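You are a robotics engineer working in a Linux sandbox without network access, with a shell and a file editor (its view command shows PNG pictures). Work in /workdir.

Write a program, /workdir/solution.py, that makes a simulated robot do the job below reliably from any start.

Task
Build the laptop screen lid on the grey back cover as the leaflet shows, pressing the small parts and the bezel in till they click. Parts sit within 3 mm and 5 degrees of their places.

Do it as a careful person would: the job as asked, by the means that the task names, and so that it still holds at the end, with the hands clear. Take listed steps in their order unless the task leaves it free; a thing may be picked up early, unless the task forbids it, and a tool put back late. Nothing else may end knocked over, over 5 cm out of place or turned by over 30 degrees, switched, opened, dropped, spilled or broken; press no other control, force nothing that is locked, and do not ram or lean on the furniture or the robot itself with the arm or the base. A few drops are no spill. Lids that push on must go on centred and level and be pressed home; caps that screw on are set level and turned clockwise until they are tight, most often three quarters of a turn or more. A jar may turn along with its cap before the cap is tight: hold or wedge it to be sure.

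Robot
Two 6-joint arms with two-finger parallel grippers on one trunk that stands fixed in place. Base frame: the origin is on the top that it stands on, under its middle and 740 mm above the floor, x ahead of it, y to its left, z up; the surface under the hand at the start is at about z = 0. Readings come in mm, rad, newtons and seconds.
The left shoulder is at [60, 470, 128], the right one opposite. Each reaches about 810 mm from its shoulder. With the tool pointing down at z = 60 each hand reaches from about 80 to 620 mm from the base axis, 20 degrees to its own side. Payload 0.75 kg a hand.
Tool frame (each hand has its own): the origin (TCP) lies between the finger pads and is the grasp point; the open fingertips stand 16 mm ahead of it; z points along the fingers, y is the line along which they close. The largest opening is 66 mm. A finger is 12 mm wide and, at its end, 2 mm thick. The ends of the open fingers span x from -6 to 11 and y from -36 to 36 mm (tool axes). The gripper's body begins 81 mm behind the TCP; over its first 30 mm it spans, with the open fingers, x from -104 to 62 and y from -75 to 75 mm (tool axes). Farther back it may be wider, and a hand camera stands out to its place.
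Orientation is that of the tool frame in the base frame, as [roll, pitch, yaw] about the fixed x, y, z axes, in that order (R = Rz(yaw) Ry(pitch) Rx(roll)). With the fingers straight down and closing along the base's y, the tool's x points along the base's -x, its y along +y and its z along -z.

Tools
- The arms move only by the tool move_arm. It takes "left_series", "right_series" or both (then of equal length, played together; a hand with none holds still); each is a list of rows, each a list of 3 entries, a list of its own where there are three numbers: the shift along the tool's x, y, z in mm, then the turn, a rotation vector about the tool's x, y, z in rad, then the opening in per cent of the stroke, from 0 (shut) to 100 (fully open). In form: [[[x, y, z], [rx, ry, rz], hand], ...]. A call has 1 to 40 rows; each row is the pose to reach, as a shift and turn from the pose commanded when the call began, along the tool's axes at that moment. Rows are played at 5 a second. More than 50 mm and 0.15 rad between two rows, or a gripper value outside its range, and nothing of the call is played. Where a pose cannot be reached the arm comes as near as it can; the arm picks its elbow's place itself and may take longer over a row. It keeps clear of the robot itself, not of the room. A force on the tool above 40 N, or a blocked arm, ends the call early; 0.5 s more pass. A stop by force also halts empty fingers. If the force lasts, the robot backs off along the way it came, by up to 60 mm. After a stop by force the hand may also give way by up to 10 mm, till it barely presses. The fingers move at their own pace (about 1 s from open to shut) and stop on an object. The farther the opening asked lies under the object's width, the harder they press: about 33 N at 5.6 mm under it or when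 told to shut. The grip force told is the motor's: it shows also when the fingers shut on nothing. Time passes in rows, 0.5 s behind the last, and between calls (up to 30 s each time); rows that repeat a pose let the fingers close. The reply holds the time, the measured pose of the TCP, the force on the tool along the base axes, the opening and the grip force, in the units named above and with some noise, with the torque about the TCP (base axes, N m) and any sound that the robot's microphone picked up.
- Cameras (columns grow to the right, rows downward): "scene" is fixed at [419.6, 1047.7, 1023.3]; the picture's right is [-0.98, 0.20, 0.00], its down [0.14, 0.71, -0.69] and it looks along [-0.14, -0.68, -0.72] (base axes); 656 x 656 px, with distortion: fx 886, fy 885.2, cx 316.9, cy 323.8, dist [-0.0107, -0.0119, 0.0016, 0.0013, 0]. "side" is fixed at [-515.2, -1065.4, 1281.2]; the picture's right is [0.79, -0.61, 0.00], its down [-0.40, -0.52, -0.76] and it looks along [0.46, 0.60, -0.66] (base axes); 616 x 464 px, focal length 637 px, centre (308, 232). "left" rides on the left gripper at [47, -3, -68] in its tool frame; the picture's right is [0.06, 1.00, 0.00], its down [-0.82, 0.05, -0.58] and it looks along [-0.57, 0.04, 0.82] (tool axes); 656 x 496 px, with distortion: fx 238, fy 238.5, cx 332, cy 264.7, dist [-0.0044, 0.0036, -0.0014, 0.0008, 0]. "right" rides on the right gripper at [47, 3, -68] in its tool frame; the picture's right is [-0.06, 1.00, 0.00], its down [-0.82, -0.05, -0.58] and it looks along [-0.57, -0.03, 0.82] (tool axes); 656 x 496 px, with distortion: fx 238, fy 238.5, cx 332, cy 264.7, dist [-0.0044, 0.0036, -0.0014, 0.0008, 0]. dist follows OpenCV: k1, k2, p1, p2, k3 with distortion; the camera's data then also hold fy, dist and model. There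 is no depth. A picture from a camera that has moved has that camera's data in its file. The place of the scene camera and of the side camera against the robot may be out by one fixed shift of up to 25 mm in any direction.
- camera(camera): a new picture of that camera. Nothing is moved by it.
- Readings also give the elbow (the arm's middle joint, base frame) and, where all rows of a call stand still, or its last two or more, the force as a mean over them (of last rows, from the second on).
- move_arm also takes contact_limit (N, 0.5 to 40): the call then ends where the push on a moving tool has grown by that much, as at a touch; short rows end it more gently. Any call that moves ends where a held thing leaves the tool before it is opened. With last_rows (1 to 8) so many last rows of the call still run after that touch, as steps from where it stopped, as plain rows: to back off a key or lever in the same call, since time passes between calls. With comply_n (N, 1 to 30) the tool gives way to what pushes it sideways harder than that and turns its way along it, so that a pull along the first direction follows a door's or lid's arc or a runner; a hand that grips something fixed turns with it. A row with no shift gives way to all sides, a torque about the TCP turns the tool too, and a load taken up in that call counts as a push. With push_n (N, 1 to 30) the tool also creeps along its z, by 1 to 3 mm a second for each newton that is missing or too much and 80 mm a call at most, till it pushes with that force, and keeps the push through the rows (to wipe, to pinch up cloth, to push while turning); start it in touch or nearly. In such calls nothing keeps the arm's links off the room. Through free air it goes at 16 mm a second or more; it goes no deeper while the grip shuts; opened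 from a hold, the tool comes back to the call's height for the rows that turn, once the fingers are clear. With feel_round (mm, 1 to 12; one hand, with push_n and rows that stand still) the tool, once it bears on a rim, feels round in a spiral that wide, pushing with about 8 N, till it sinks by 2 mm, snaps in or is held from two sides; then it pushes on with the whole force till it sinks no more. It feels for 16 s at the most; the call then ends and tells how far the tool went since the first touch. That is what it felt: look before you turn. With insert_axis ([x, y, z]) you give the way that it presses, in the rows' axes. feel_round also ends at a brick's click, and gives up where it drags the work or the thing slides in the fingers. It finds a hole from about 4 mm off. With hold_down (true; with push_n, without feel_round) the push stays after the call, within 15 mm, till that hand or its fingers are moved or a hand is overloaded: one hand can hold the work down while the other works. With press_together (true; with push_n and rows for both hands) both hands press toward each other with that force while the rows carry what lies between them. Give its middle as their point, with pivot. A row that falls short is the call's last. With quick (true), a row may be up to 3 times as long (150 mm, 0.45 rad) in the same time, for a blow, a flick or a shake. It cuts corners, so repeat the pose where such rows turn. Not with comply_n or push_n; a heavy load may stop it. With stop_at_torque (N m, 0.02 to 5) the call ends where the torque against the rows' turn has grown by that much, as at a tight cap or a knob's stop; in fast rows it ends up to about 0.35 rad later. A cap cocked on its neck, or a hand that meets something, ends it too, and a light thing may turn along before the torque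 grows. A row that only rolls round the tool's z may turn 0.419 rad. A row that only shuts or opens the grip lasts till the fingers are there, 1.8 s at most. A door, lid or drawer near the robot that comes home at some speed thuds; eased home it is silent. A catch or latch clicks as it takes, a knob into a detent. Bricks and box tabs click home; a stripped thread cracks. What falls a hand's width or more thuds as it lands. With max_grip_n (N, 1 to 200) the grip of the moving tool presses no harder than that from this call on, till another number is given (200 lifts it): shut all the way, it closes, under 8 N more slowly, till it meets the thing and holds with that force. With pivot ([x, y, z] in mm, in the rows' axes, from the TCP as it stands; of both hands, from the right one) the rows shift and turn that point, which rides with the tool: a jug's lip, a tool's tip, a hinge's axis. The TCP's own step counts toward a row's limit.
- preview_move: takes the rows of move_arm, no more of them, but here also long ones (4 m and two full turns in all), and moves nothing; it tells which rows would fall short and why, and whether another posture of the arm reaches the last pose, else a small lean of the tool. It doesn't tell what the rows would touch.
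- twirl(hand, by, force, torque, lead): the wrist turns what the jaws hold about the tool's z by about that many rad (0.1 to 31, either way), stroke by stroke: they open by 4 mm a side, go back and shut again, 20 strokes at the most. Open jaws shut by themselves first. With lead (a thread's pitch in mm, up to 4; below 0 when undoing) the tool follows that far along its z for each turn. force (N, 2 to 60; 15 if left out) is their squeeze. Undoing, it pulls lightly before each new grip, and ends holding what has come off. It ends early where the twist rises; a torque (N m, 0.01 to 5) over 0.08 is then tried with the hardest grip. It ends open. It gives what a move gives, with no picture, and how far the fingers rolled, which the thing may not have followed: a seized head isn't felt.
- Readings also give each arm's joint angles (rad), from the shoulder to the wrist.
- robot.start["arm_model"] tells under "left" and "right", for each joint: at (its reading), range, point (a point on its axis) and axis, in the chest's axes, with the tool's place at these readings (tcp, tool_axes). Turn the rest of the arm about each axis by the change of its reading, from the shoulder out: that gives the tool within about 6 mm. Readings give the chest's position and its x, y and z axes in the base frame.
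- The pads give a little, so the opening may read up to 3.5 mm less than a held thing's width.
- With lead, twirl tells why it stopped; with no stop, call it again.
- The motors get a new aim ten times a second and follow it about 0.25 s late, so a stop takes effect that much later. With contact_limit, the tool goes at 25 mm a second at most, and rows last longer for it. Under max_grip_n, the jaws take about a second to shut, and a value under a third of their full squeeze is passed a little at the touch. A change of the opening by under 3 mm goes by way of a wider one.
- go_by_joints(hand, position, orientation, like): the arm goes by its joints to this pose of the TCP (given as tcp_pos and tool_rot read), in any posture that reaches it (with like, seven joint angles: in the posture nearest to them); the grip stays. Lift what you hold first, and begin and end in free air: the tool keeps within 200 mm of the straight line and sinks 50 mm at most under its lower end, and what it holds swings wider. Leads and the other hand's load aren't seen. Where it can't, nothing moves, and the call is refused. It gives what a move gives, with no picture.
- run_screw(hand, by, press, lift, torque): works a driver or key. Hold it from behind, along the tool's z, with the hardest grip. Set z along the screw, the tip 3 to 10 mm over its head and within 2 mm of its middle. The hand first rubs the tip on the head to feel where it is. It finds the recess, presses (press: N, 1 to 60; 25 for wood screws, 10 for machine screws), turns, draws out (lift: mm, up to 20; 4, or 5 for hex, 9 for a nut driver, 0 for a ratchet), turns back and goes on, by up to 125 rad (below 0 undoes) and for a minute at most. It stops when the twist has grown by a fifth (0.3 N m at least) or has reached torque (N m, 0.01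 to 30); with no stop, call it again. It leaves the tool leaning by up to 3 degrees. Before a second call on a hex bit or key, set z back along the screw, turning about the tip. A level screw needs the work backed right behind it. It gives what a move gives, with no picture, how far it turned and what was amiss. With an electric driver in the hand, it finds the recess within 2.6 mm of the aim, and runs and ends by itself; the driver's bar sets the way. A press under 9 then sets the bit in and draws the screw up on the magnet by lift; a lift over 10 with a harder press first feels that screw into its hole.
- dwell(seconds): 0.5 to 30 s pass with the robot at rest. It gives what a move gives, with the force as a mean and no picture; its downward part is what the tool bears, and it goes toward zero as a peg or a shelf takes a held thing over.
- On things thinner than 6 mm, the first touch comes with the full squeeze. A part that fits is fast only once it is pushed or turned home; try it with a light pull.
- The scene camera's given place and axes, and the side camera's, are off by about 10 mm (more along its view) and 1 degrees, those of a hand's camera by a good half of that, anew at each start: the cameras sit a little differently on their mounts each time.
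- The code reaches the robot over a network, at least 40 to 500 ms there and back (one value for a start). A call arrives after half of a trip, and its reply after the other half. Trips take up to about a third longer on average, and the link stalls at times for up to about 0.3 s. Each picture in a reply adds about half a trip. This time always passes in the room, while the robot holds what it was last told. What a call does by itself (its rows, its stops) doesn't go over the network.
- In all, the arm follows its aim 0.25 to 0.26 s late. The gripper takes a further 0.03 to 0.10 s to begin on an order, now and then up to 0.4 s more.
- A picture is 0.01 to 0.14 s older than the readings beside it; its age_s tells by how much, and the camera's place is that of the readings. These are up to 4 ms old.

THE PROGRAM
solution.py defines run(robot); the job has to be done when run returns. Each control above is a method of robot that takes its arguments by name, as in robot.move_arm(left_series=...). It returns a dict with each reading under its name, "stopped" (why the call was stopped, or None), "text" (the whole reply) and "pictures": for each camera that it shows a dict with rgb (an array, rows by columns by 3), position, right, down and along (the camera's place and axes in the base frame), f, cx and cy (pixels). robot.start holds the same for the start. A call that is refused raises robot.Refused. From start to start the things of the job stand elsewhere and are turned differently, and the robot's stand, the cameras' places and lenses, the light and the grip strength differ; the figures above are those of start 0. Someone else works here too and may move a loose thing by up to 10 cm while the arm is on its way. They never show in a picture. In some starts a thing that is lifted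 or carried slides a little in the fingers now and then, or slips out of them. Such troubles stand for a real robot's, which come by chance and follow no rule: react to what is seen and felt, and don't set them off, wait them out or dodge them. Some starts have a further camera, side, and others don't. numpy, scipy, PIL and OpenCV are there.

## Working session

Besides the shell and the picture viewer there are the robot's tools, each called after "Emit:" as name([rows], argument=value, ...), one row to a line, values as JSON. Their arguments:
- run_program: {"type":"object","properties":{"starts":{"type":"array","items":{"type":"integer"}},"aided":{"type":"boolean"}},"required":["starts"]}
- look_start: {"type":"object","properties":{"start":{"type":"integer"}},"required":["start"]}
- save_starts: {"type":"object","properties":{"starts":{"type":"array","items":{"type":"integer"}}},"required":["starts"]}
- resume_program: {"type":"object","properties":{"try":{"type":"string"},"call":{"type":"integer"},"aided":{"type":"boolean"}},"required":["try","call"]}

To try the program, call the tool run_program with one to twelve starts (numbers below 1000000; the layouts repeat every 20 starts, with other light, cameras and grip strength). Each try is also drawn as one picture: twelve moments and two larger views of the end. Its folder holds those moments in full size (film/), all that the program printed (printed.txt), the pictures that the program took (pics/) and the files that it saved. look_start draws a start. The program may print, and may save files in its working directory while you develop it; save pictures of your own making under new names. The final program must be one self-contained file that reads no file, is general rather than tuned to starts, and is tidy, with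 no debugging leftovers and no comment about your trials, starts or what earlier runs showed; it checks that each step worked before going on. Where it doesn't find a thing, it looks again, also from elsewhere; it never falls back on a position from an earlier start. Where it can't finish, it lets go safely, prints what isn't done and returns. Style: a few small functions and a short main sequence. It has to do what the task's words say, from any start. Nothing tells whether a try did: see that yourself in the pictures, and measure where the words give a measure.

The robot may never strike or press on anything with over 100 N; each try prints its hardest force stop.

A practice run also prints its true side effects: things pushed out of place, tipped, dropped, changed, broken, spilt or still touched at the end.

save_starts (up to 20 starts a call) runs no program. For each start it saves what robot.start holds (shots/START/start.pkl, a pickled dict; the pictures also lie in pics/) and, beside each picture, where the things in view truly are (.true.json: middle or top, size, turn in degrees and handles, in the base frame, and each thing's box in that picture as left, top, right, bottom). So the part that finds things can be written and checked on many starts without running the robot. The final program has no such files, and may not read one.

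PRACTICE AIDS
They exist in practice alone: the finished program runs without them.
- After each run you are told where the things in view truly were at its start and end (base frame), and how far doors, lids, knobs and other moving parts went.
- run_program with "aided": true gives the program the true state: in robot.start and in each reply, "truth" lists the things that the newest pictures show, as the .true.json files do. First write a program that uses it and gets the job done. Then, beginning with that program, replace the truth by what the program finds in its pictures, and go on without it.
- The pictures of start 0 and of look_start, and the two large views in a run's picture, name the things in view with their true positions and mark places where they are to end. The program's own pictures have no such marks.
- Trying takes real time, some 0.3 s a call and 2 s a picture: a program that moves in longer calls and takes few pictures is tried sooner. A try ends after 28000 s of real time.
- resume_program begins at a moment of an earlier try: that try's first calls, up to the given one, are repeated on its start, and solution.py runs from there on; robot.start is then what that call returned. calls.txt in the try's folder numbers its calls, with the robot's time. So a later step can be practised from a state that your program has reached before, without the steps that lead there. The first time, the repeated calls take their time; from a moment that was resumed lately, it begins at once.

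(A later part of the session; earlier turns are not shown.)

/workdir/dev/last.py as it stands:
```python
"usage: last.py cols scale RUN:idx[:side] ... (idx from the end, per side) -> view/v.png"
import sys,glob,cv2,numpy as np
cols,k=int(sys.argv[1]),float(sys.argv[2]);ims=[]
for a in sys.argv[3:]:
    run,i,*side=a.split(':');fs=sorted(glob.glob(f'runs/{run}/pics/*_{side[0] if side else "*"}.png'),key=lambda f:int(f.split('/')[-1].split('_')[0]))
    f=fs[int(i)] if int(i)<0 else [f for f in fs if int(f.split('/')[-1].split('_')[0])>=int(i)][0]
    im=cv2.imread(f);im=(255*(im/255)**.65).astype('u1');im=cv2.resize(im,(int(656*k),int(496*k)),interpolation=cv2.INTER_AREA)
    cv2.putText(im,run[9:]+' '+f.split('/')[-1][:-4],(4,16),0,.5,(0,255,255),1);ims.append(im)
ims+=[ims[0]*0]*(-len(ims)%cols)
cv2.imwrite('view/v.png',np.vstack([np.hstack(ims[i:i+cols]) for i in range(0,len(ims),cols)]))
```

View /workdir/view/v.png

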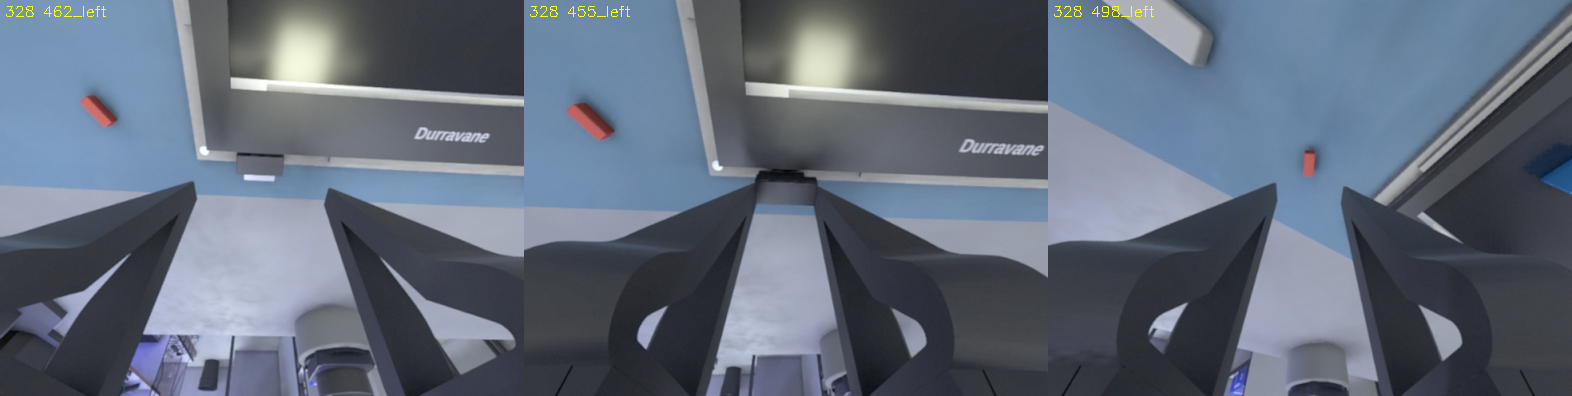

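Emit:
run_program(starts=[336,337,338,339,340,341,342,343])

```text
start 336: the program ran to its end; ended at 1304 s after 589 calls; force stops 0; side effects: none; picture: runs/043_start336/film.png
truly, at the start (base frame, mm): new display panel middle [178.0, 244.0, 22.0], turned -129.0 degrees; left lid hinge middle [333.0, 388.0, 5.0], turned 35.0 degrees; hinge cap middle [66.0, 145.0, 4.0], turned 160.0 degrees; copper aerial middle [466.0, 171.0, 3.0], turned 179.0 degrees; right lid hinge middle [468.0, -50.0, 5.0], turned 0.0 degrees; hinge cap middle [327.0, -247.0, 4.0], turned 137.0 degrees; copper aerial middle [50.0, -158.0, 3.0], turned -153.0 degrees; white wire clip middle [384.0, -159.0, 3.0], turned 84.0 degrees; green webcam board middle [453.0, 255.0, 3.0], turned -157.0 degrees; pink microphone middle [355.0, -197.0, 3.0], turned -79.0 degrees; gold lid catch middle [313.0, -158.0, 3.0], turned -71.0 degrees; new black bezel middle [328.0, -315.0, 17.0], turned 0.0 degrees; red bumper middle [52.0, 46.0, 4.0], turned -165.0 degrees; grey back cover middle [313.0, 50.0, 11.0], turned -90.0 degrees; screen lid leaflet middle [599.0, 50.0, 133.0], turned -90.0 degrees
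truly, at the end (base frame, mm): new display panel middle [316.0, 51.0, 23.0], turned -90.0 degrees; left lid hinge middle [259.0, 166.0, 14.0], turned -90.0 degrees; hinge cap middle [203.0, 163.0, 16.0], turned 89.0 degrees; right lid hinge middle [258.0, -65.0, 14.0], turned -91.0 degrees; hinge cap middle [202.0, -61.0, 16.0], turned 90.0 degrees; copper aerial middle [404.0, -35.0, 12.0], turned -91.0 degrees; green webcam board middle [404.0, 50.0, 12.0], turned 90.0 degrees; new black bezel middle [313.0, 50.0, 14.0], turned -90.0 degrees; red bumper middle [404.0, 176.0, 18.0], turned 90.0 degrees; red bumper middle [403.0, -76.0, 18.0], turned 90.0 degrees; thumb nut middle [338.0, 782.0, 63.0], turned -90.0 degrees; red brace middle [338.0, 850.0, 52.0], turned -90.0 degrees; drive caddy middle [338.0, 850.0, 43.0], turned -90.0 degrees; blue air duct middle [360.0, 850.0, 27.0], turned -90.0 degrees; open computer case middle [338.0, 850.0, 32.0], turned -90.0 degrees
the right arm was stopped: stopped in row 19 (right hand): the held thing left the tool; the commanded pose is now the measured one
the bezel is not where it was seen
the bezel is not where it was seen
the left arm was stopped: out of reach
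the right arm was stopped: out of reach
the left arm was stopped: out of reach
the left arm was stopped: out of reach

start 337: the program ran to its end; ended at 1079 s after 582 calls; force stops 0; side effects: none; picture: runs/043_start337/film.png
truly, at the start (base frame, mm): new display panel middle [321.0, 230.0, 26.0], turned -156.0 degrees; left lid hinge middle [468.0, 151.0, 5.0], turned -180.0 degrees; hinge cap middle [277.0, 472.0, 4.0], turned -49.0 degrees; copper aerial middle [118.0, -16.0, 3.0], turned 132.0 degrees; white wire clip middle [132.0, 37.0, 3.0], turned 114.0 degrees; right lid hinge middle [544.0, -263.0, 5.0], turned -102.0 degrees; hinge cap middle [312.0, -405.0, 4.0], turned -1.0 degrees; copper aerial middle [302.0, -158.0, 3.0], turned -10.0 degrees; white wire clip middle [459.0, -114.0, 3.0], turned -145.0 degrees; green webcam board middle [361.0, 321.0, 3.0], turned -82.0 degrees; pink microphone middle [81.0, -72.0, 3.0], turned 148.0 degrees; new black bezel middle [328.0, -315.0, 17.0], turned 0.0 degrees; red bumper middle [163.0, -32.0, 4.0], turned 3.0 degrees; grey back cover middle [313.0, 50.0, 11.0], turned -90.0 degrees; screen lid leaflet middle [599.0, 50.0, 133.0], turned -90.0 degrees
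truly, at the end (base frame, mm): new display panel middle [316.0, 51.0, 23.0], turned -90.0 degrees; left lid hinge middle [259.0, 166.0, 14.0], turned -90.0 degrees; hinge cap middle [203.0, 163.0, 16.0], turned -90.0 degrees; copper aerial middle [405.0, 135.0, 12.0], turned 90.0 degrees; right lid hinge middle [259.0, -65.0, 14.0], turned -90.0 degrees; hinge cap middle [203.0, -61.0, 16.0], turned -90.0 degrees; copper aerial middle [404.0, -35.0, 12.0], turned 90.0 degrees; new black bezel middle [313.0, 51.0, 14.0], turned -90.0 degrees; red bumper middle [403.0, -76.0, 18.0], turned -90.0 degrees; red bumper middle [404.0, 176.0, 18.0], turned -90.0 degrees; thumb nut middle [338.0, 782.0, 63.0], turned -90.0 degrees; red brace middle [338.0, 850.0, 52.0], turned -90.0 degrees; drive caddy middle [338.0, 850.0, 43.0], turned -90.0 degrees; blue air duct middle [360.0, 850.0, 27.0], turned -90.0 degrees; open computer case middle [338.0, 850.0, 32.0], turned -90.0 degrees
the aerial did not click

start 338: the program ran to its end; ended at 988 s after 521 calls; force stops 0; side effects: none; picture: runs/043_start338/film.png
truly, at the start (base frame, mm): new display panel middle [355.0, 73.0, 26.0], turned 15.0 degrees; left lid hinge middle [518.0, 100.0, 5.0], turned -180.0 degrees; hinge cap middle [303.0, 224.0, 4.0], turned 166.0 degrees; copper aerial middle [104.0, -15.0, 3.0], turned -134.0 degrees; white wire clip middle [107.0, 34.0, 3.0], turned -28.0 degrees; right lid hinge middle [455.0, -226.0, 5.0], turned -85.0 degrees; hinge cap middle [249.0, -235.0, 4.0], turned -14.0 degrees; copper aerial middle [347.0, -191.0, 3.0], turned 122.0 degrees; white wire clip middle [391.0, -347.0, 3.0], turned 17.0 degrees; green webcam board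 middle [428.0, 234.0, 3.0], turned 169.0 degrees; pink microphone middle [226.0, -68.0, 3.0], turned -33.0 degrees; gold lid catch middle [500.0, -330.0, 3.0], turned 25.0 degrees; new black bezel middle [378.0, -365.0, 17.0], turned 0.0 degrees; red bumper middle [174.0, 173.0, 4.0], turned 42.0 degrees; red bumper middle [196.0, -131.0, 4.0], turned 90.0 degrees; grey back cover middle [363.0, 0.0, 11.0], turned -90.0 degrees
truly, at the end (base frame, mm): new display panel middle [367.0, -1.0, 23.0], turned -90.0 degrees; left lid hinge middle [309.0, 115.0, 14.0], turned -90.0 degrees; hinge cap middle [253.0, 112.0, 16.0], turned 89.0 degrees; copper aerial middle [455.0, 84.0, 12.0], turned -90.0 degrees; white wire clip middle [274.0, 55.0, 12.0], turned -90.0 degrees; right lid hinge middle [309.0, -116.0, 14.0], turned -90.0 degrees; hinge cap middle [253.0, -112.0, 16.0], turned -90.0 degrees; copper aerial middle [455.0, -86.0, 12.0], turned -90.0 degrees; white wire clip middle [274.0, -55.0, 12.0], turned 90.0 degrees; green webcam board middle [455.0, -1.0, 12.0], turned 90.0 degrees; pink microphone middle [455.0, 45.0, 12.0], turned -90.0 degrees; new black bezel middle [363.0, 0.0, 14.0], turned -90.0 degrees; red bumper middle [454.0, 125.0, 18.0], turned -90.0 degrees; red bumper middle [453.0, -127.0, 18.0], turned 90.0 degrees; thumb nut middle [388.0, 732.0, 63.0], turned -90.0 degrees; red brace middle [388.0, 800.0, 52.0], turned -90.0 degrees

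start 339: the program ran to its end; ended at 1113 s after 571 calls; force stops 0; side effects: none; picture: runs/043_start339/film.png
truly, at the start (base frame, mm): new display panel middle [242.0, 154.0, 23.0], turned -45.0 degrees; left lid hinge middle [518.0, 151.0, 5.0], turned -180.0 degrees; hinge cap middle [146.0, 89.0, 4.0], turned -69.0 degrees; copper aerial middle [209.0, 36.0, 3.0], turned -15.0 degrees; white wire clip middle [206.0, -108.0, 3.0], turned -171.0 degrees; right lid hinge middle [517.0, -58.0, 5.0], turned 1.0 degrees; hinge cap middle [343.0, -358.0, 4.0], turned -109.0 degrees; copper aerial middle [279.0, -176.0, 3.0], turned -169.0 degrees; white wire clip middle [402.0, -168.0, 3.0], turned -89.0 degrees; green webcam board middle [310.0, 298.0, 3.0], turned -129.0 degrees; pink microphone middle [233.0, -217.0, 3.0], turned 18.0 degrees; gold lid catch middle [329.0, -258.0, 3.0], turned -147.0 degrees; new black bezel middle [378.0, -315.0, 17.0], turned 0.0 degrees; red bumper middle [192.0, 288.0, 4.0], turned -174.0 degrees; red bumper middle [572.0, -211.0, 4.0], turned -46.0 degrees; grey back cover middle [363.0, 50.0, 11.0], turned -90.0 degrees
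truly, at the end (base frame, mm): new display panel middle [366.0, 50.0, 23.0], turned -90.0 degrees; left lid hinge middle [309.0, 166.0, 14.0], turned -90.0 degrees; hinge cap middle [253.0, 163.0, 16.0], turned -90.0 degrees; copper aerial middle [455.0, 135.0, 12.0], turned -90.0 degrees; white wire clip middle [274.0, 106.0, 12.0], turned 90.0 degrees; right lid hinge middle [308.0, -65.0, 14.0], turned -90.0 degrees; hinge cap middle [252.0, -61.0, 16.0], turned 90.0 degrees; copper aerial middle [454.0, -35.0, 12.0], turned -90.0 degrees; white wire clip middle [274.0, -4.0, 12.0], turned -90.0 degrees; green webcam board middle [455.0, 50.0, 12.0], turned 89.0 degrees; pink microphone middle [455.0, 96.0, 12.0], turned -90.0 degrees; new black bezel middle [363.0, 51.0, 14.0], turned -90.0 degrees; red bumper middle [454.0, 176.0, 18.0], turned 90.0 degrees; thumb nut middle [388.0, 782.0, 63.0], turned -90.0 degrees; red brace middle [388.0, 850.0, 52.0], turned -90.0 degrees; drive caddy middle [388.0, 850.0, 43.0], turned -90.0 degrees

start 340: the program ran to its end; ended at 992 s after 513 calls; force stops 0; side effects: none; picture: runs/043_start340/film.png
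truly, at the start (base frame, mm): new display panel middle [352.0, 73.0, 25.0], turned 7.0 degrees; left lid hinge middle [387.0, 324.0, 5.0], turned -4.0 degrees; hinge cap middle [130.0, 186.0, 4.0], turned -77.0 degrees; copper aerial middle [143.0, 117.0, 3.0], turned 63.0 degrees; white wire clip middle [258.0, -132.0, 3.0], turned -44.0 degrees; right lid hinge middle [518.0, -50.0, 5.0], turned 0.0 degrees; hinge cap middle [353.0, -167.0, 4.0], turned -88.0 degrees; copper aerial middle [169.0, -87.0, 3.0], turned -110.0 degrees; white wire clip middle [227.0, 137.0, 3.0], turned 168.0 degrees; green webcam board middle [363.0, 474.0, 3.0], turned 136.0 degrees; pink microphone middle [162.0, -187.0, 3.0], turned -168.0 degrees; gold lid catch middle [212.0, -172.0, 3.0], turned 37.0 degrees; new black bezel middle [375.0, -306.0, 17.0], turned 1.0 degrees; red bumper middle [141.0, 331.0, 4.0], turned -64.0 degrees; red bumper middle [489.0, -171.0, 4.0], turned -65.0 degrees; grey back cover middle [363.0, 50.0, 11.0], turned -90.0 degrees
truly, at the end (base frame, mm): new display panel middle [366.0, 51.0, 23.0], turned -90.0 degrees; left lid hinge middle [309.0, 166.0, 14.0], turned -90.0 degrees; hinge cap middle [253.0, 163.0, 16.0], turned -90.0 degrees; copper aerial middle [455.0, -35.0, 12.0], turned 89.0 degrees; white wire clip middle [274.0, -4.0, 12.0], turned -90.0 degrees; right lid hinge middle [309.0, -65.0, 14.0], turned -89.0 degrees; hinge cap middle [253.0, -62.0, 16.0], turned -90.0 degrees; copper aerial middle [455.0, 135.0, 12.0], turned 90.0 degrees; white wire clip middle [275.0, 106.0, 12.0], turned 90.0 degrees; green webcam board middle [455.0, 50.0, 12.0], turned 90.0 degrees; pink microphone middle [455.0, 96.0, 12.0],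 turned -90.0 degrees; gold lid catch middle [455.0, 4.0, 12.0], turned 90.0 degrees; new black bezel middle [364.0, 51.0, 14.0], turned -90.0 degrees; red bumper middle [453.0, 177.0, 18.0], turned -90.0 degrees; red bumper middle [454.0, -75.0, 18.0], turned 90.0 degrees; thumb nut middle [388.0, 782.0, 63.0], turned -90.0 degrees

start 341: the program ran to its end; ended at 1055 s after 567 calls; force stops 0; side effects: none; picture: runs/043_start341/film.png
truly, at the start (base frame, mm): new display panel middle [312.0, 199.0, 26.0], turned 104.0 degrees; left lid hinge middle [518.0, 51.0, 5.0], turned -180.0 degrees; hinge cap middle [90.0, 27.0, 4.0], turned -48.0 degrees; copper aerial middle [182.0, -108.0, 3.0], turned -94.0 degrees; white wire clip middle [201.0, -33.0, 3.0], turned 65.0 degrees; right lid hinge middle [396.0, -496.0, 5.0], turned -178.0 degrees; hinge cap middle [109.0, -193.0, 4.0], turned 139.0 degrees; copper aerial middle [524.0, -282.0, 3.0], turned -80.0 degrees; white wire clip middle [142.0, 61.0, 3.0], turned -39.0 degrees; green webcam board middle [486.0, 215.0, 3.0], turned 42.0 degrees; pink microphone middle [150.0, -342.0, 3.0], turned 122.0 degrees; gold lid catch middle [195.0, -198.0, 3.0], turned -16.0 degrees; new black bezel middle [378.0, -415.0, 17.0], turned 0.0 degrees; red bumper middle [392.0, 425.0, 4.0], turned 2.0 degrees; red bumper middle [424.0, -386.0, 4.0], turned 148.0 degrees; grey back cover middle [363.0, -50.0, 11.0], turned -90.0 degrees
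truly, at the end (base frame, mm): new display panel middle [367.0, -50.0, 23.0], turned -90.0 degrees; left lid hinge middle [309.0, 66.0, 14.0], turned -90.0 degrees; hinge cap middle [253.0, 62.0, 16.0], turned -90.0 degrees; copper aerial middle [455.0, 35.0, 12.0], turned -90.0 degrees; white wire clip middle [275.0, 5.0, 12.0], turned -90.0 degrees; right lid hinge middle [309.0, -166.0, 14.0], turned -90.0 degrees; hinge cap middle [253.0, -162.0, 16.0], turned 90.0 degrees; copper aerial middle [455.0, -135.0, 12.0], turned -90.0 degrees; white wire clip middle [275.0, -105.0, 12.0], turned -89.0 degrees; green webcam board middle [455.0, -50.0, 12.0], turned -90.0 degrees; pink microphone middle [455.0, -4.0, 12.0], turned -89.0 degrees; gold lid catch middle [455.0, -96.0, 12.0], turned 90.0 degrees; new black bezel middle [364.0, -50.0, 14.0], turned -90.0 degrees; red bumper middle [453.0, 76.0, 18.0], turned 90.0 degrees; red bumper middle [454.0, -176.0, 18.0], turned 90.0 degrees; drive caddy middle [388.0, 750.0, 43.0], turned -90.0 degrees
the clip is not where it was seen

start 342: the program ran to its end; ended at 973 s after 533 calls; force stops 1, the hardest at 40 N; side effects: none; picture: runs/043_start342/film.png
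truly, at the start (base frame, mm): new display panel middle [264.0, 301.0, 23.0], turned 108.0 degrees; left lid hinge middle [517.0, 89.0, 5.0], turned 180.0 degrees; hinge cap middle [197.0, -195.0, 4.0], turned 159.0 degrees; copper aerial middle [373.0, 145.0, 3.0], turned -170.0 degrees; white wire clip middle [146.0, 67.0, 3.0], turned -80.0 degrees; right lid hinge middle [518.0, -150.0, 5.0], turned 0.0 degrees; hinge cap middle [398.0, -287.0, 4.0], turned 15.0 degrees; copper aerial middle [327.0, -279.0, 3.0], turned 7.0 degrees; white wire clip middle [116.0, -206.0, 3.0], turned 63.0 degrees; green webcam board middle [83.0, -13.0, 3.0], turned 32.0 degrees; pink microphone middle [61.0, -120.0, 3.0], turned -20.0 degrees; gold lid catch middle [233.0, -242.0, 3.0], turned 40.0 degrees; new black bezel middle [376.0, -417.0, 17.0], turned 1.0 degrees; red bumper middle [222.0, -96.0, 4.0], turned 87.0 degrees; red bumper middle [392.0, -445.0, 4.0], turned -54.0 degrees; grey back cover middle [363.0, -50.0, 11.0], turned -90.0 degrees
truly, at the end (base frame, mm): new display panel middle [366.0, -49.0, 23.0], turned -90.0 degrees; left lid hinge middle [309.0, 66.0, 14.0], turned -90.0 degrees; hinge cap middle [252.0, -161.0, 16.0], turned 90.0 degrees; copper aerial middle [455.0, 35.0, 12.0], turned -90.0 degrees; white wire clip middle [274.0, -104.0, 12.0], turned -90.0 degrees; right lid hinge middle [308.0, -165.0, 14.0], turned -90.0 degrees; hinge cap middle [253.0, 63.0, 16.0], turned 90.0 degrees; copper aerial middle [454.0, -135.0, 12.0], turned -91.0 degrees; white wire clip middle [275.0, 6.0, 12.0], turned 90.0 degrees; green webcam board middle [455.0, -50.0, 12.0], turned -90.0 degrees; pink microphone middle [455.0, -4.0, 12.0],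 turned -91.0 degrees; new black bezel middle [363.0, -50.0, 14.0], turned -90.0 degrees; red bumper middle [453.0, -176.0, 18.0], turned 90.0 degrees; red bumper middle [454.0, 76.0, 18.0], turned 90.0 degrees; thumb nut middle [388.0, 682.0, 63.0], turned -90.0 degrees; red brace middle [388.0, 750.0, 52.0], turned -90.0 degrees
the aerial is not where it was seen
the left arm was stopped: stopped in row 37 (left hand): the force on the tool passed its limit at 40 N (the readings are from after the stop); the commanded pose is now the measured one

start 343: the program ran to its end; ended at 1073 s after 551 calls; force stops 0; side effects: none; picture: runs/043_start343/film.png
truly, at the start (base frame, mm): new display panel middle [152.0, 114.0, 15.0], turned -85.0 degrees; left lid hinge middle [518.0, 1.0, 5.0], turned -180.0 degrees; hinge cap middle [456.0, 103.0, 4.0], turned 6.0 degrees; copper aerial middle [288.0, 143.0, 3.0], turned 151.0 degrees; white wire clip middle [332.0, 112.0, 3.0], turned 129.0 degrees; right lid hinge middle [518.0, -200.0, 5.0], turned 0.0 degrees; hinge cap middle [188.0, -98.0, 4.0], turned -7.0 degrees; copper aerial middle [385.0, -459.0, 3.0], turned -127.0 degrees; white wire clip middle [516.0, -307.0, 3.0], turned -41.0 degrees; pink microphone middle [284.0, -307.0, 3.0], turned 148.0 degrees; gold lid catch middle [188.0, -285.0, 3.0], turned 40.0 degrees; new black bezel middle [378.0, -465.0, 17.0], turned 0.0 degrees; red bumper middle [375.0, 115.0, 4.0], turned -65.0 degrees; red bumper middle [149.0, -168.0, 4.0], turned 156.0 degrees; grey back cover middle [363.0, -100.0, 11.0], turned -90.0 degrees; screen lid leaflet middle [649.0, -100.0, 133.0], turned -90.0 degrees
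truly, at the end (base frame, mm): new display panel middle [367.0, -100.0, 23.0], turned -90.0 degrees; left lid hinge middle [309.0, 15.0, 14.0], turned -90.0 degrees; hinge cap middle [253.0, -213.0, 16.0], turned -90.0 degrees; copper aerial middle [455.0, -15.0, 12.0], turned 90.0 degrees; white wire clip middle [275.0, -156.0, 12.0], turned -90.0 degrees; right lid hinge middle [309.0, -216.0, 14.0], turned -90.0 degrees; hinge cap middle [253.0, 11.0, 16.0], turned -90.0 degrees; copper aerial middle [455.0, -185.0, 12.0], turned 90.0 degrees; white wire clip middle [274.0, -46.0, 12.0], turned -90.0 degrees; pink microphone middle [455.0, -54.0, 12.0], turned -90.0 degrees; new black bezel middle [364.0, -100.0, 14.0], turned -90.0 degrees; red bumper middle [453.0, 26.0, 18.0], turned 90.0 degrees; red bumper middle [454.0, -226.0, 18.0], turned 90.0 degrees; thumb nut middle [388.0, 632.0, 63.0], turned -90.0 degrees; red brace middle [388.0, 700.0, 52.0], turned -90.0 degrees; drive caddy middle [388.0, 700.0, 43.0], turned -90.0 degrees
the panel is not where it was seen
```

```bash
cd /workdir && cmp solution.py dev/final_042.py && echo same && wc -l solution.py && python3 -m py_compile solution.py && grep -n -i -E "open\(|imwrite|truth|pickle|np\.load|np\.save|start [0-9]+|debug" solution.py | head; ls; ls tries 2>/dev/null | tail -30; python3 dev/last.py 2 0.8 043_start339:-1:right 043_start339:-2:right
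```

```text
same
2093 solution.py
__pycache__
dev
pics
runs
shots
solution.py
src
start0
view
```

```bash
cd /workdir && d=$(find . -maxdepth 3 -type d -name "*start336*" | head -1); echo $d; cat $d/printed.txt | head -60; grep -n -i -E "left the|leaves|thud|out of reach|slip" $d/calls.txt | cut -c1-260 | head -20; echo; d=$(find . -maxdepth 3 -type d -name "*start342*" | head -1); echo $d; cat $d/printed.txt | head -40; grep -n -i -E "force" $d/calls.txt | cut -c1-260 | head
```

```text
./runs/043_start336
the right arm was stopped: stopped in row 19 (right hand): the held thing left the tool; the commanded pose is now the measured one
the bezel is not where it was seen
the bezel is not where it was seen
the left arm was stopped: out of reach
the right arm was stopped: out of reach
the left arm was stopped: out of reach
the left arm was stopped: out of reach

./runs/043_start342
the aerial is not where it was seen
the left arm was stopped: stopped in row 37 (left hand): the force on the tool passed its limit at 40 N (the readings are from after the stop); the commanded pose is now the measured one
```

View /workdir/view/v.png

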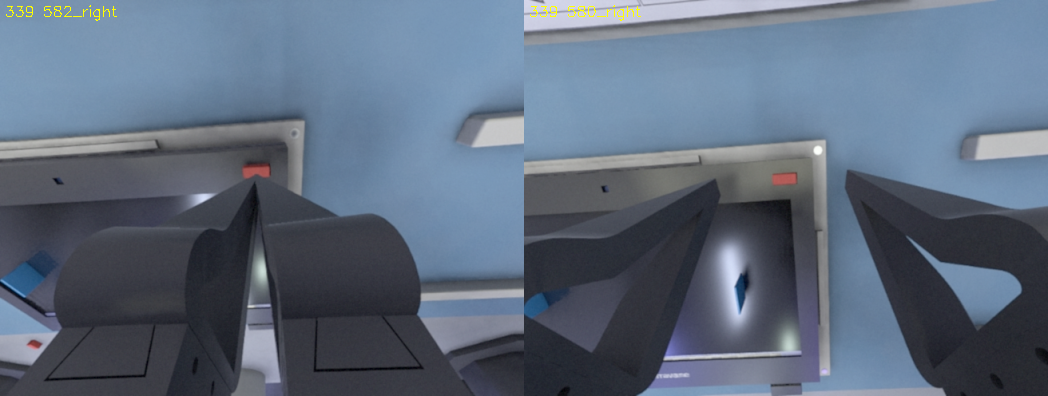

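```bash
cd /workdir && ls runs/043_start336 runs/043_start336/film; ls runs/043_start336/pics | wc -l; head -5 runs/043_start336/calls.txt | cut -c1-200; wc -l runs/043_start336/calls.txt; tail -120 runs/043_start336/calls.txt | cut -c1-140; cat dev/last.py
```

```text
runs/043_start336:
calls.txt
film
film.png
pics
printed.txt
solution.py

runs/043_start336/film:
00_0s.png
01_26s.png
02_109s.png
03_157s.png
04_224s.png
05_330s.png
06_413s.png
07_572s.png
08_709s.png
09_876s.png
10_1209s.png
11_1304s.png
330
1 0.9 s go_by_joints
2 2.0 s go_by_joints
3 5.6 s move_arm
4 8.6 s move_arm
5 8.9 s camera
589 runs/043_start336/calls.txt
470 1038.5 s move_arm
471 1038.9 s camera
472 1041.5 s move_arm
473 1042.9 s move_arm
474 1043.1 s camera
475 1045.8 s move_arm
476 1048.0 s move_arm
477 1049.3 s move_arm
478 1050.7 s move_arm
479 1053.1 s move_arm
480 1054.7 s move_arm
481 1055.0 s camera
482 1060.3 s move_arm
483 1065.8 s move_arm
484 1066.1 s camera
485 1069.1 s move_arm
486 1070.6 s move_arm
487 1071.0 s camera
488 1072.7 s move_arm
489 1074.2 s move_arm
490 1076.8 s move_arm
491 1077.2 s camera
492 1081.1 s move_arm
493 1081.4 s camera
494 1084.2 s move_arm
495 1085.7 s move_arm
496 1087.1 s move_arm
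497 1088.5 s move_arm
498 1088.8 s camera
499 1091.7 s move_arm
500 1092.9 s move_arm
501 1094.4 s move_arm
502 1097.0 s move_arm
503 1098.4 s move_arm
504 1098.8 s camera
505 1104.6 s move_arm
506 1110.8 s move_arm
507 1111.9 s go_by_joints
508 1118.5 s move_arm
509 1125.4 s move_arm
510 1125.7 s camera
511 1127.8 s move_arm
512 1130.5 s move_arm
513 1131.5 s go_by_joints
514 1137.2 s move_arm
515 1145.4 s move_arm
516 1145.7 s camera
517 1147.9 s move_arm
518 1149.0 s go_by_joints
519 1157.0 s move_arm
520 1157.3 s camera
521 1159.5 s move_arm
522 1160.5 s go_by_joints
523 1166.0 s move_arm
524 1175.0 s move_arm
525 1175.4 s camera
526 1178.6 s move_arm
527 1180.0 s move_arm
528 1180.3 s camera
529 1182.2 s move_arm
530 1183.6 s move_arm
531 1185.0 s move_arm
532 1186.5 s move_arm
533 1188.0 s move_arm
534 1189.6 s move_arm
535 1192.2 s move_arm
536 1192.5 s camera
537 1198.3 s move_arm
538 1198.7 s camera
539 1201.8 s move_arm
540 1203.2 s move_arm
541 1204.7 s move_arm
542 1206.0 s move_arm
543 1206.4 s camera
544 1209.3 s move_arm
545 1211.5 s move_arm
546 1212.7 s move_arm
547 1214.1 s move_arm
548 1216.7 s move_arm
549 1218.5 s move_arm
550 1218.7 s camera
551 1222.9 s move_arm
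552 1223.2 s camera
553 1225.0 s move_arm
554 1227.2 s move_arm
555 1229.5 s move_arm
556 1231.7 s move_arm
557 1234.0 s move_arm
558 1235.2 s move_arm
559 1237.4 s move_arm
560 1241.6 s move_arm
561 1249.5 s move_arm
562 1249.8 s camera
563 1252.9 s move_arm
564 1254.3 s move_arm
565 1254.6 s camera
566 1256.5 s move_arm
567 1259.1 s move_arm
568 1259.5 s camera
569 1268.9 s move_arm
570 1271.1 s move_arm
571 1271.4 s camera
572 1274.1 s move_arm
573 1275.5 s move_arm
574 1277.0 s move_arm
575 1277.3 s camera
576 1279.9 s move_arm
577 1282.1 s move_arm
578 1283.4 s move_arm
579 1284.8 s move_arm
580 1287.3 s move_arm
581 1289.1 s move_arm
582 1289.4 s camera
583 1292.7 s move_arm
584 1293.1 s camera
585 1294.8 s move_arm
586 1297.0 s move_arm
587 1298.2 s move_arm
588 1300.4 s move_arm
589 1304.0 s move_arm
"usage: last.py cols scale RUN:idx[:side] ... (idx from the end, per side) -> view/v.png"
import sys,glob,cv2,numpy as np
cols,k=int(sys.argv[1]),float(sys.argv[2]);ims=[]
for a in sys.argv[3:]:
    run,i,*side=a.split(':');fs=sorted(glob.glob(f'runs/{run}/pics/*_{side[0] if side else "*"}.png'),key=lambda f:int(f.split('/')[-1].split('_')[0]))
    f=fs[int(i)] if int(i)<0 else [f for f in fs if int(f.split('/')[-1].split('_')[0])>=int(i)][0]
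    im=cv2.imread(f);im=(255*(im/255)**.65).astype('u1');im=cv2.resize(im,(int(656*k),int(496*k)),interpolation=cv2.INTER_AREA)
    cv2.putText(im,run[9:]+' '+f.split('/')[-1][:-4],(4,16),0,.5,(0,255,255),1);ims.append(im)
ims+=[ims[0]*0]*(-len(ims)%cols)
cv2.imwrite('view/v.png',np.vstack([np.hstack(ims[i:i+cols]) for i in range(0,len(ims),cols)]))
```

View /workdir/runs/043_start339/film.png

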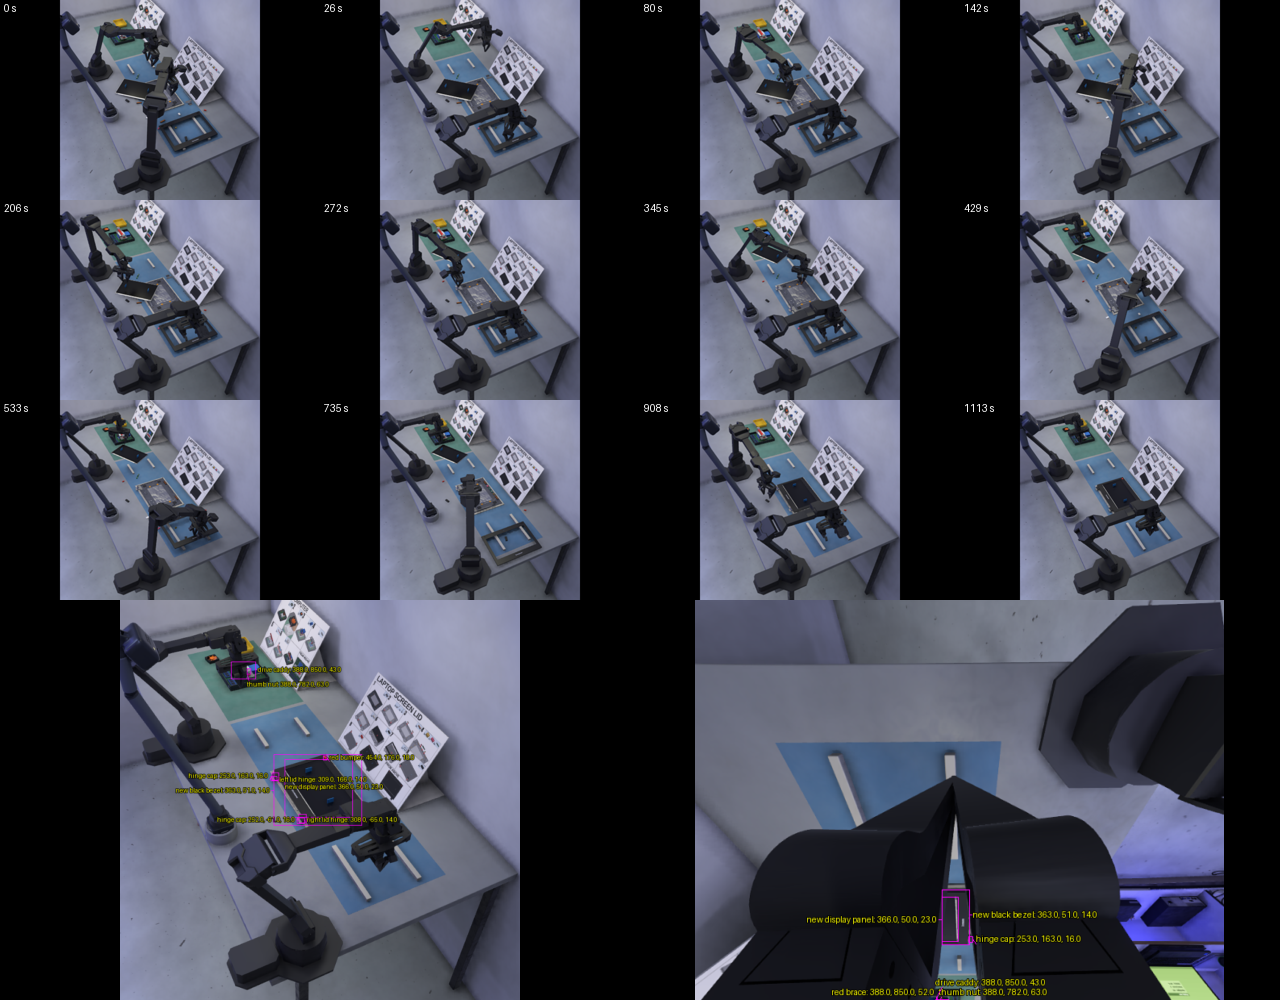

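```bash
cd /workdir; tail -45 solution.py; ls runs/043_start336/pics | grep png | awk -F_ '$1>=395 && $1<=525' | tr '\n' ' '; python3 dev/last.py 4 0.5 $(ls runs/043_start336/pics | grep png | awk -F_ '$1>=440 && $1<=520 {print "043_start336:"$1+0}' | uniq | tr '\n' ' ')
```

```text
def fit(bench, kind):
    """Fits one thing of that kind, starting afresh after each trouble."""
    count, bench.failed = len(bench.built), []
    bench.misfits = bench.pressings = bench.searches = 0
    bench.sounds.clear()
    for _ in range(24):
        failures = len(bench.failed)
        attempt(bench, work_on, kind)
        if len(bench.built) > count:
            return
        if bench.searches > 3:
            break
        if len(bench.failed) > failures and not bench.clicked():
            attempt(bench, look_over)
    raise Trouble(f'the {kind} could not be fitted')


def withdraw(bench, arm):
    """Takes the hand away from the work. What it could not put back, it first lets straight down."""
    if bench.hold and bench.hold.arm is arm:
        with contextlib.suppress(Trouble):
            arm.sink()
        let_go(bench)
    bench.park(arm)


def build(bench):
    if not attempt(bench, get_to_know):
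        get_to_know(bench)
    for kind in ORDER[len(bench.built):]:
        fit(bench, kind)
        mend(bench)
        if not bench.clicked():
            print(f'a part came unclicked as the {kind} went in, and could not be set home again')


def run(robot):
    bench = Bench(robot)
    for step, *arguments in [(build,)] + [(withdraw, arm) for arm in bench.arms]:
        try:
            step(bench, *arguments)
        except (Trouble, robot.Refused) as trouble:
            print(trouble)
    if len(bench.built) < len(ORDER):
        print('not fitted:', ', '.join(ORDER[len(bench.built):]))
401_left.png 402_right.png 407_left.png 408_right.png 416_left.png 417_right.png 420_right.png 423_right.png 428_right.png 433_right.png 435_right.png 437_right.png 439_right.png 441_right.png 443_right.png 446_right.png 450_right.png 455_right.png 456_left.png 460_right.png 461_left.png 463_right.png 464_left.png 471_right.png 472_left.png 475_left.png 485_left.png 493_left.png 495_left.png 500_left.png 502_left.png 509_left.png 511_left.png 516_left.png 519_left.png 
```

View /workdir/view/v.png

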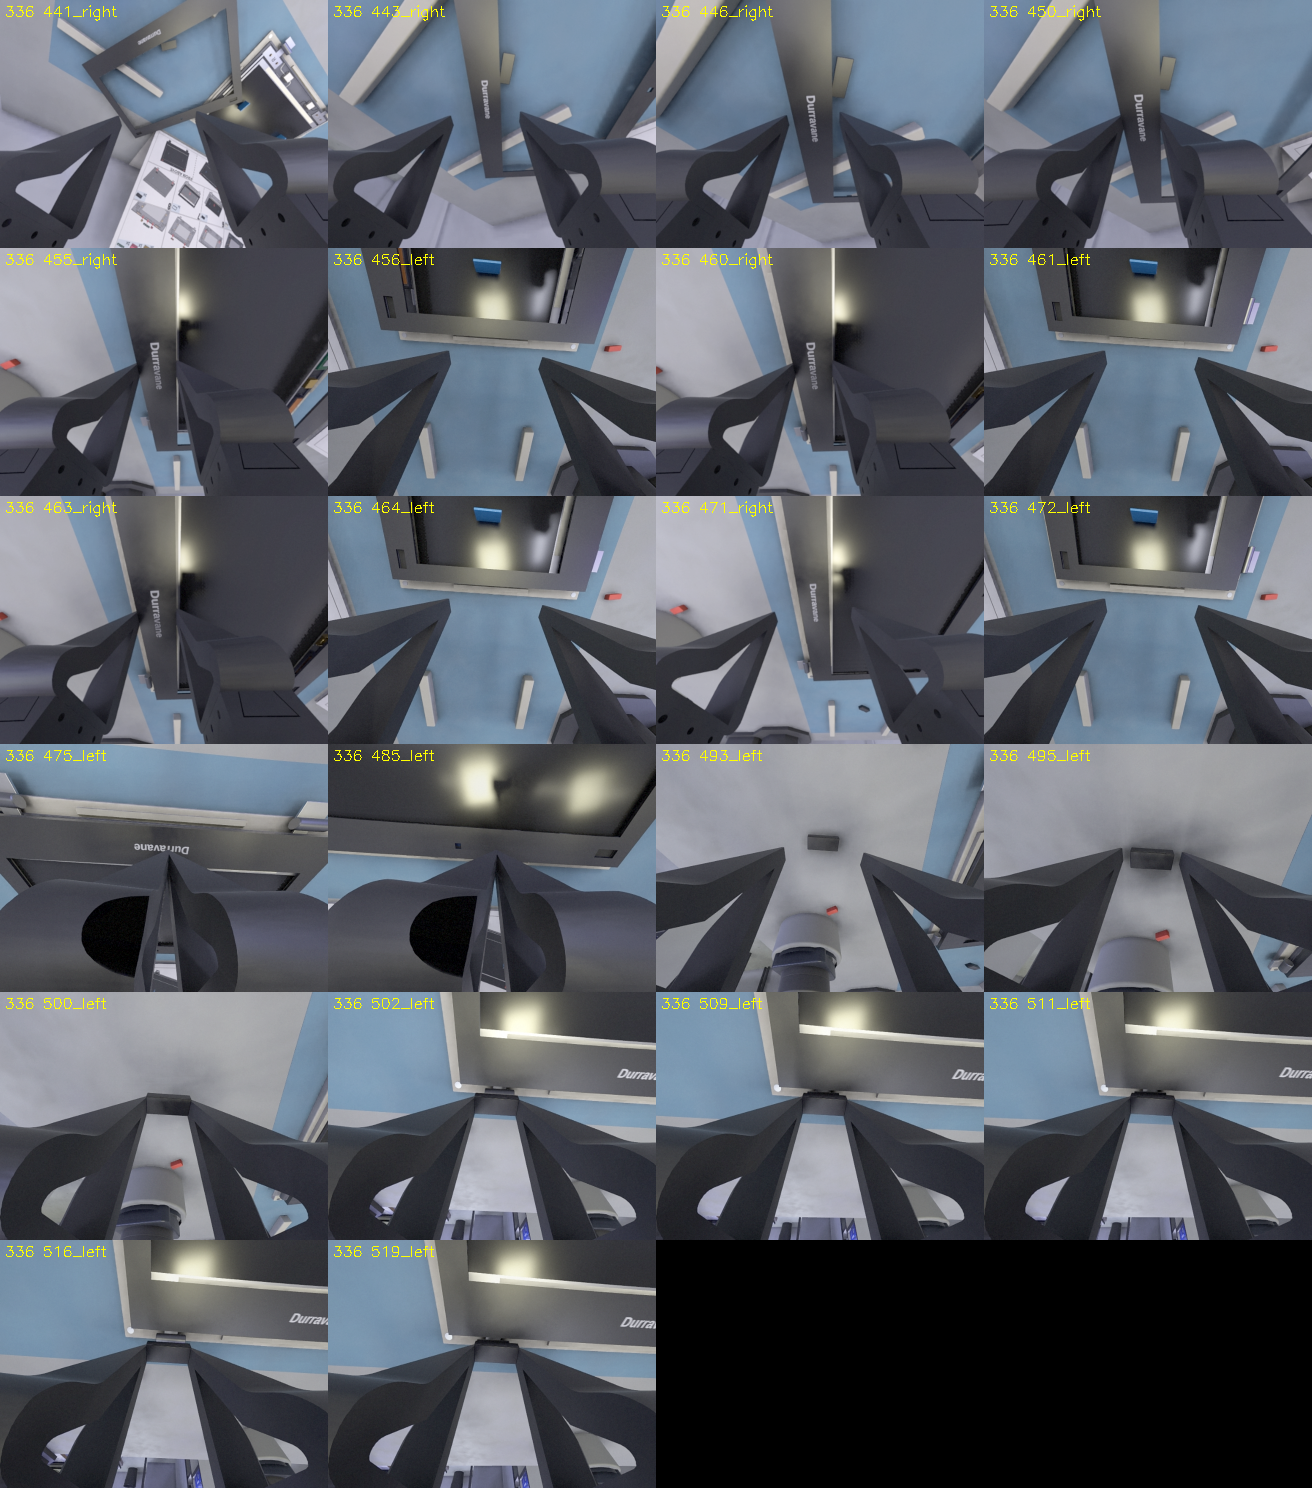

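```bash
cd /workdir && python3 dev/last.py 4 0.5 043_start336:417 043_start336:420 043_start336:423 043_start336:428 043_start336:433 043_start336:435 043_start336:437 043_start336:439; for d in runs/042_start* runs/043_start*; do cmp -s $d/solution.py solution.py && s=same || s=DIFF; echo "== $d $s"; cut -c1-130 $d/printed.txt; done
```

```text
== runs/042_start324 same
== runs/042_start325 same
== runs/042_start326 same
the webcam is not where it was seen
== runs/042_start327 same
the panel is not where it was seen
the panel does not sit in its seat
== runs/042_start328 same
the aerial is not where it was seen
== runs/042_start329 same
the bumper does not sit in its seat
== runs/042_start330 same
== runs/042_start331 same
the fingers did not get down beside the aerial
the catch is not where it was seen
== runs/042_start332 same
the clip is not in the fingers as it should be
== runs/042_start333 same
the webcam is not where it was seen
== runs/042_start334 same
the right hinge is not where it was seen
== runs/042_start335 same
the fingers did not get down beside the aerial
the fingers met something over the aerial
== runs/043_start336 same
the right arm was stopped: stopped in row 19 (right hand): the held thing left the tool; the commanded pose is now the measured on
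the bezel is not where it was seen
the bezel is not where it was seen
the left arm was stopped: out of reach
the right arm was stopped: out of reach
the left arm was stopped: out of reach
the left arm was stopped: out of reach
== runs/043_start337 same
the aerial did not click
== runs/043_start338 same
== runs/043_start339 same
== runs/043_start340 same
== runs/043_start341 same
the clip is not where it was seen
== runs/043_start342 same
the aerial is not where it was seen
the left arm was stopped: stopped in row 37 (left hand): the force on the tool passed its limit at 40 N (the readings are from aft
== runs/043_start343 same
the panel is not where it was seen
```

View /workdir/view/v.png

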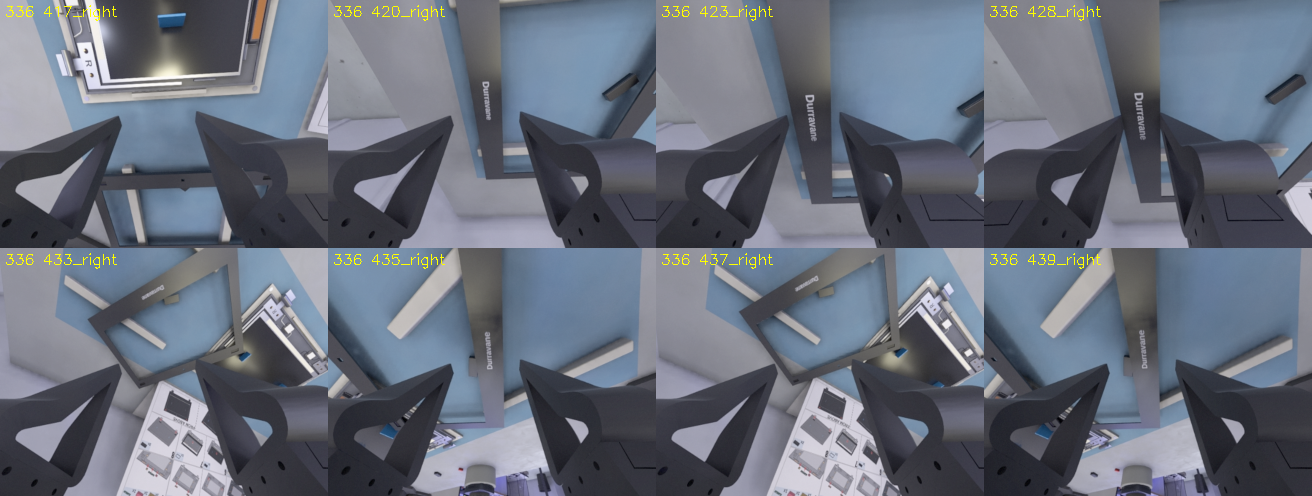

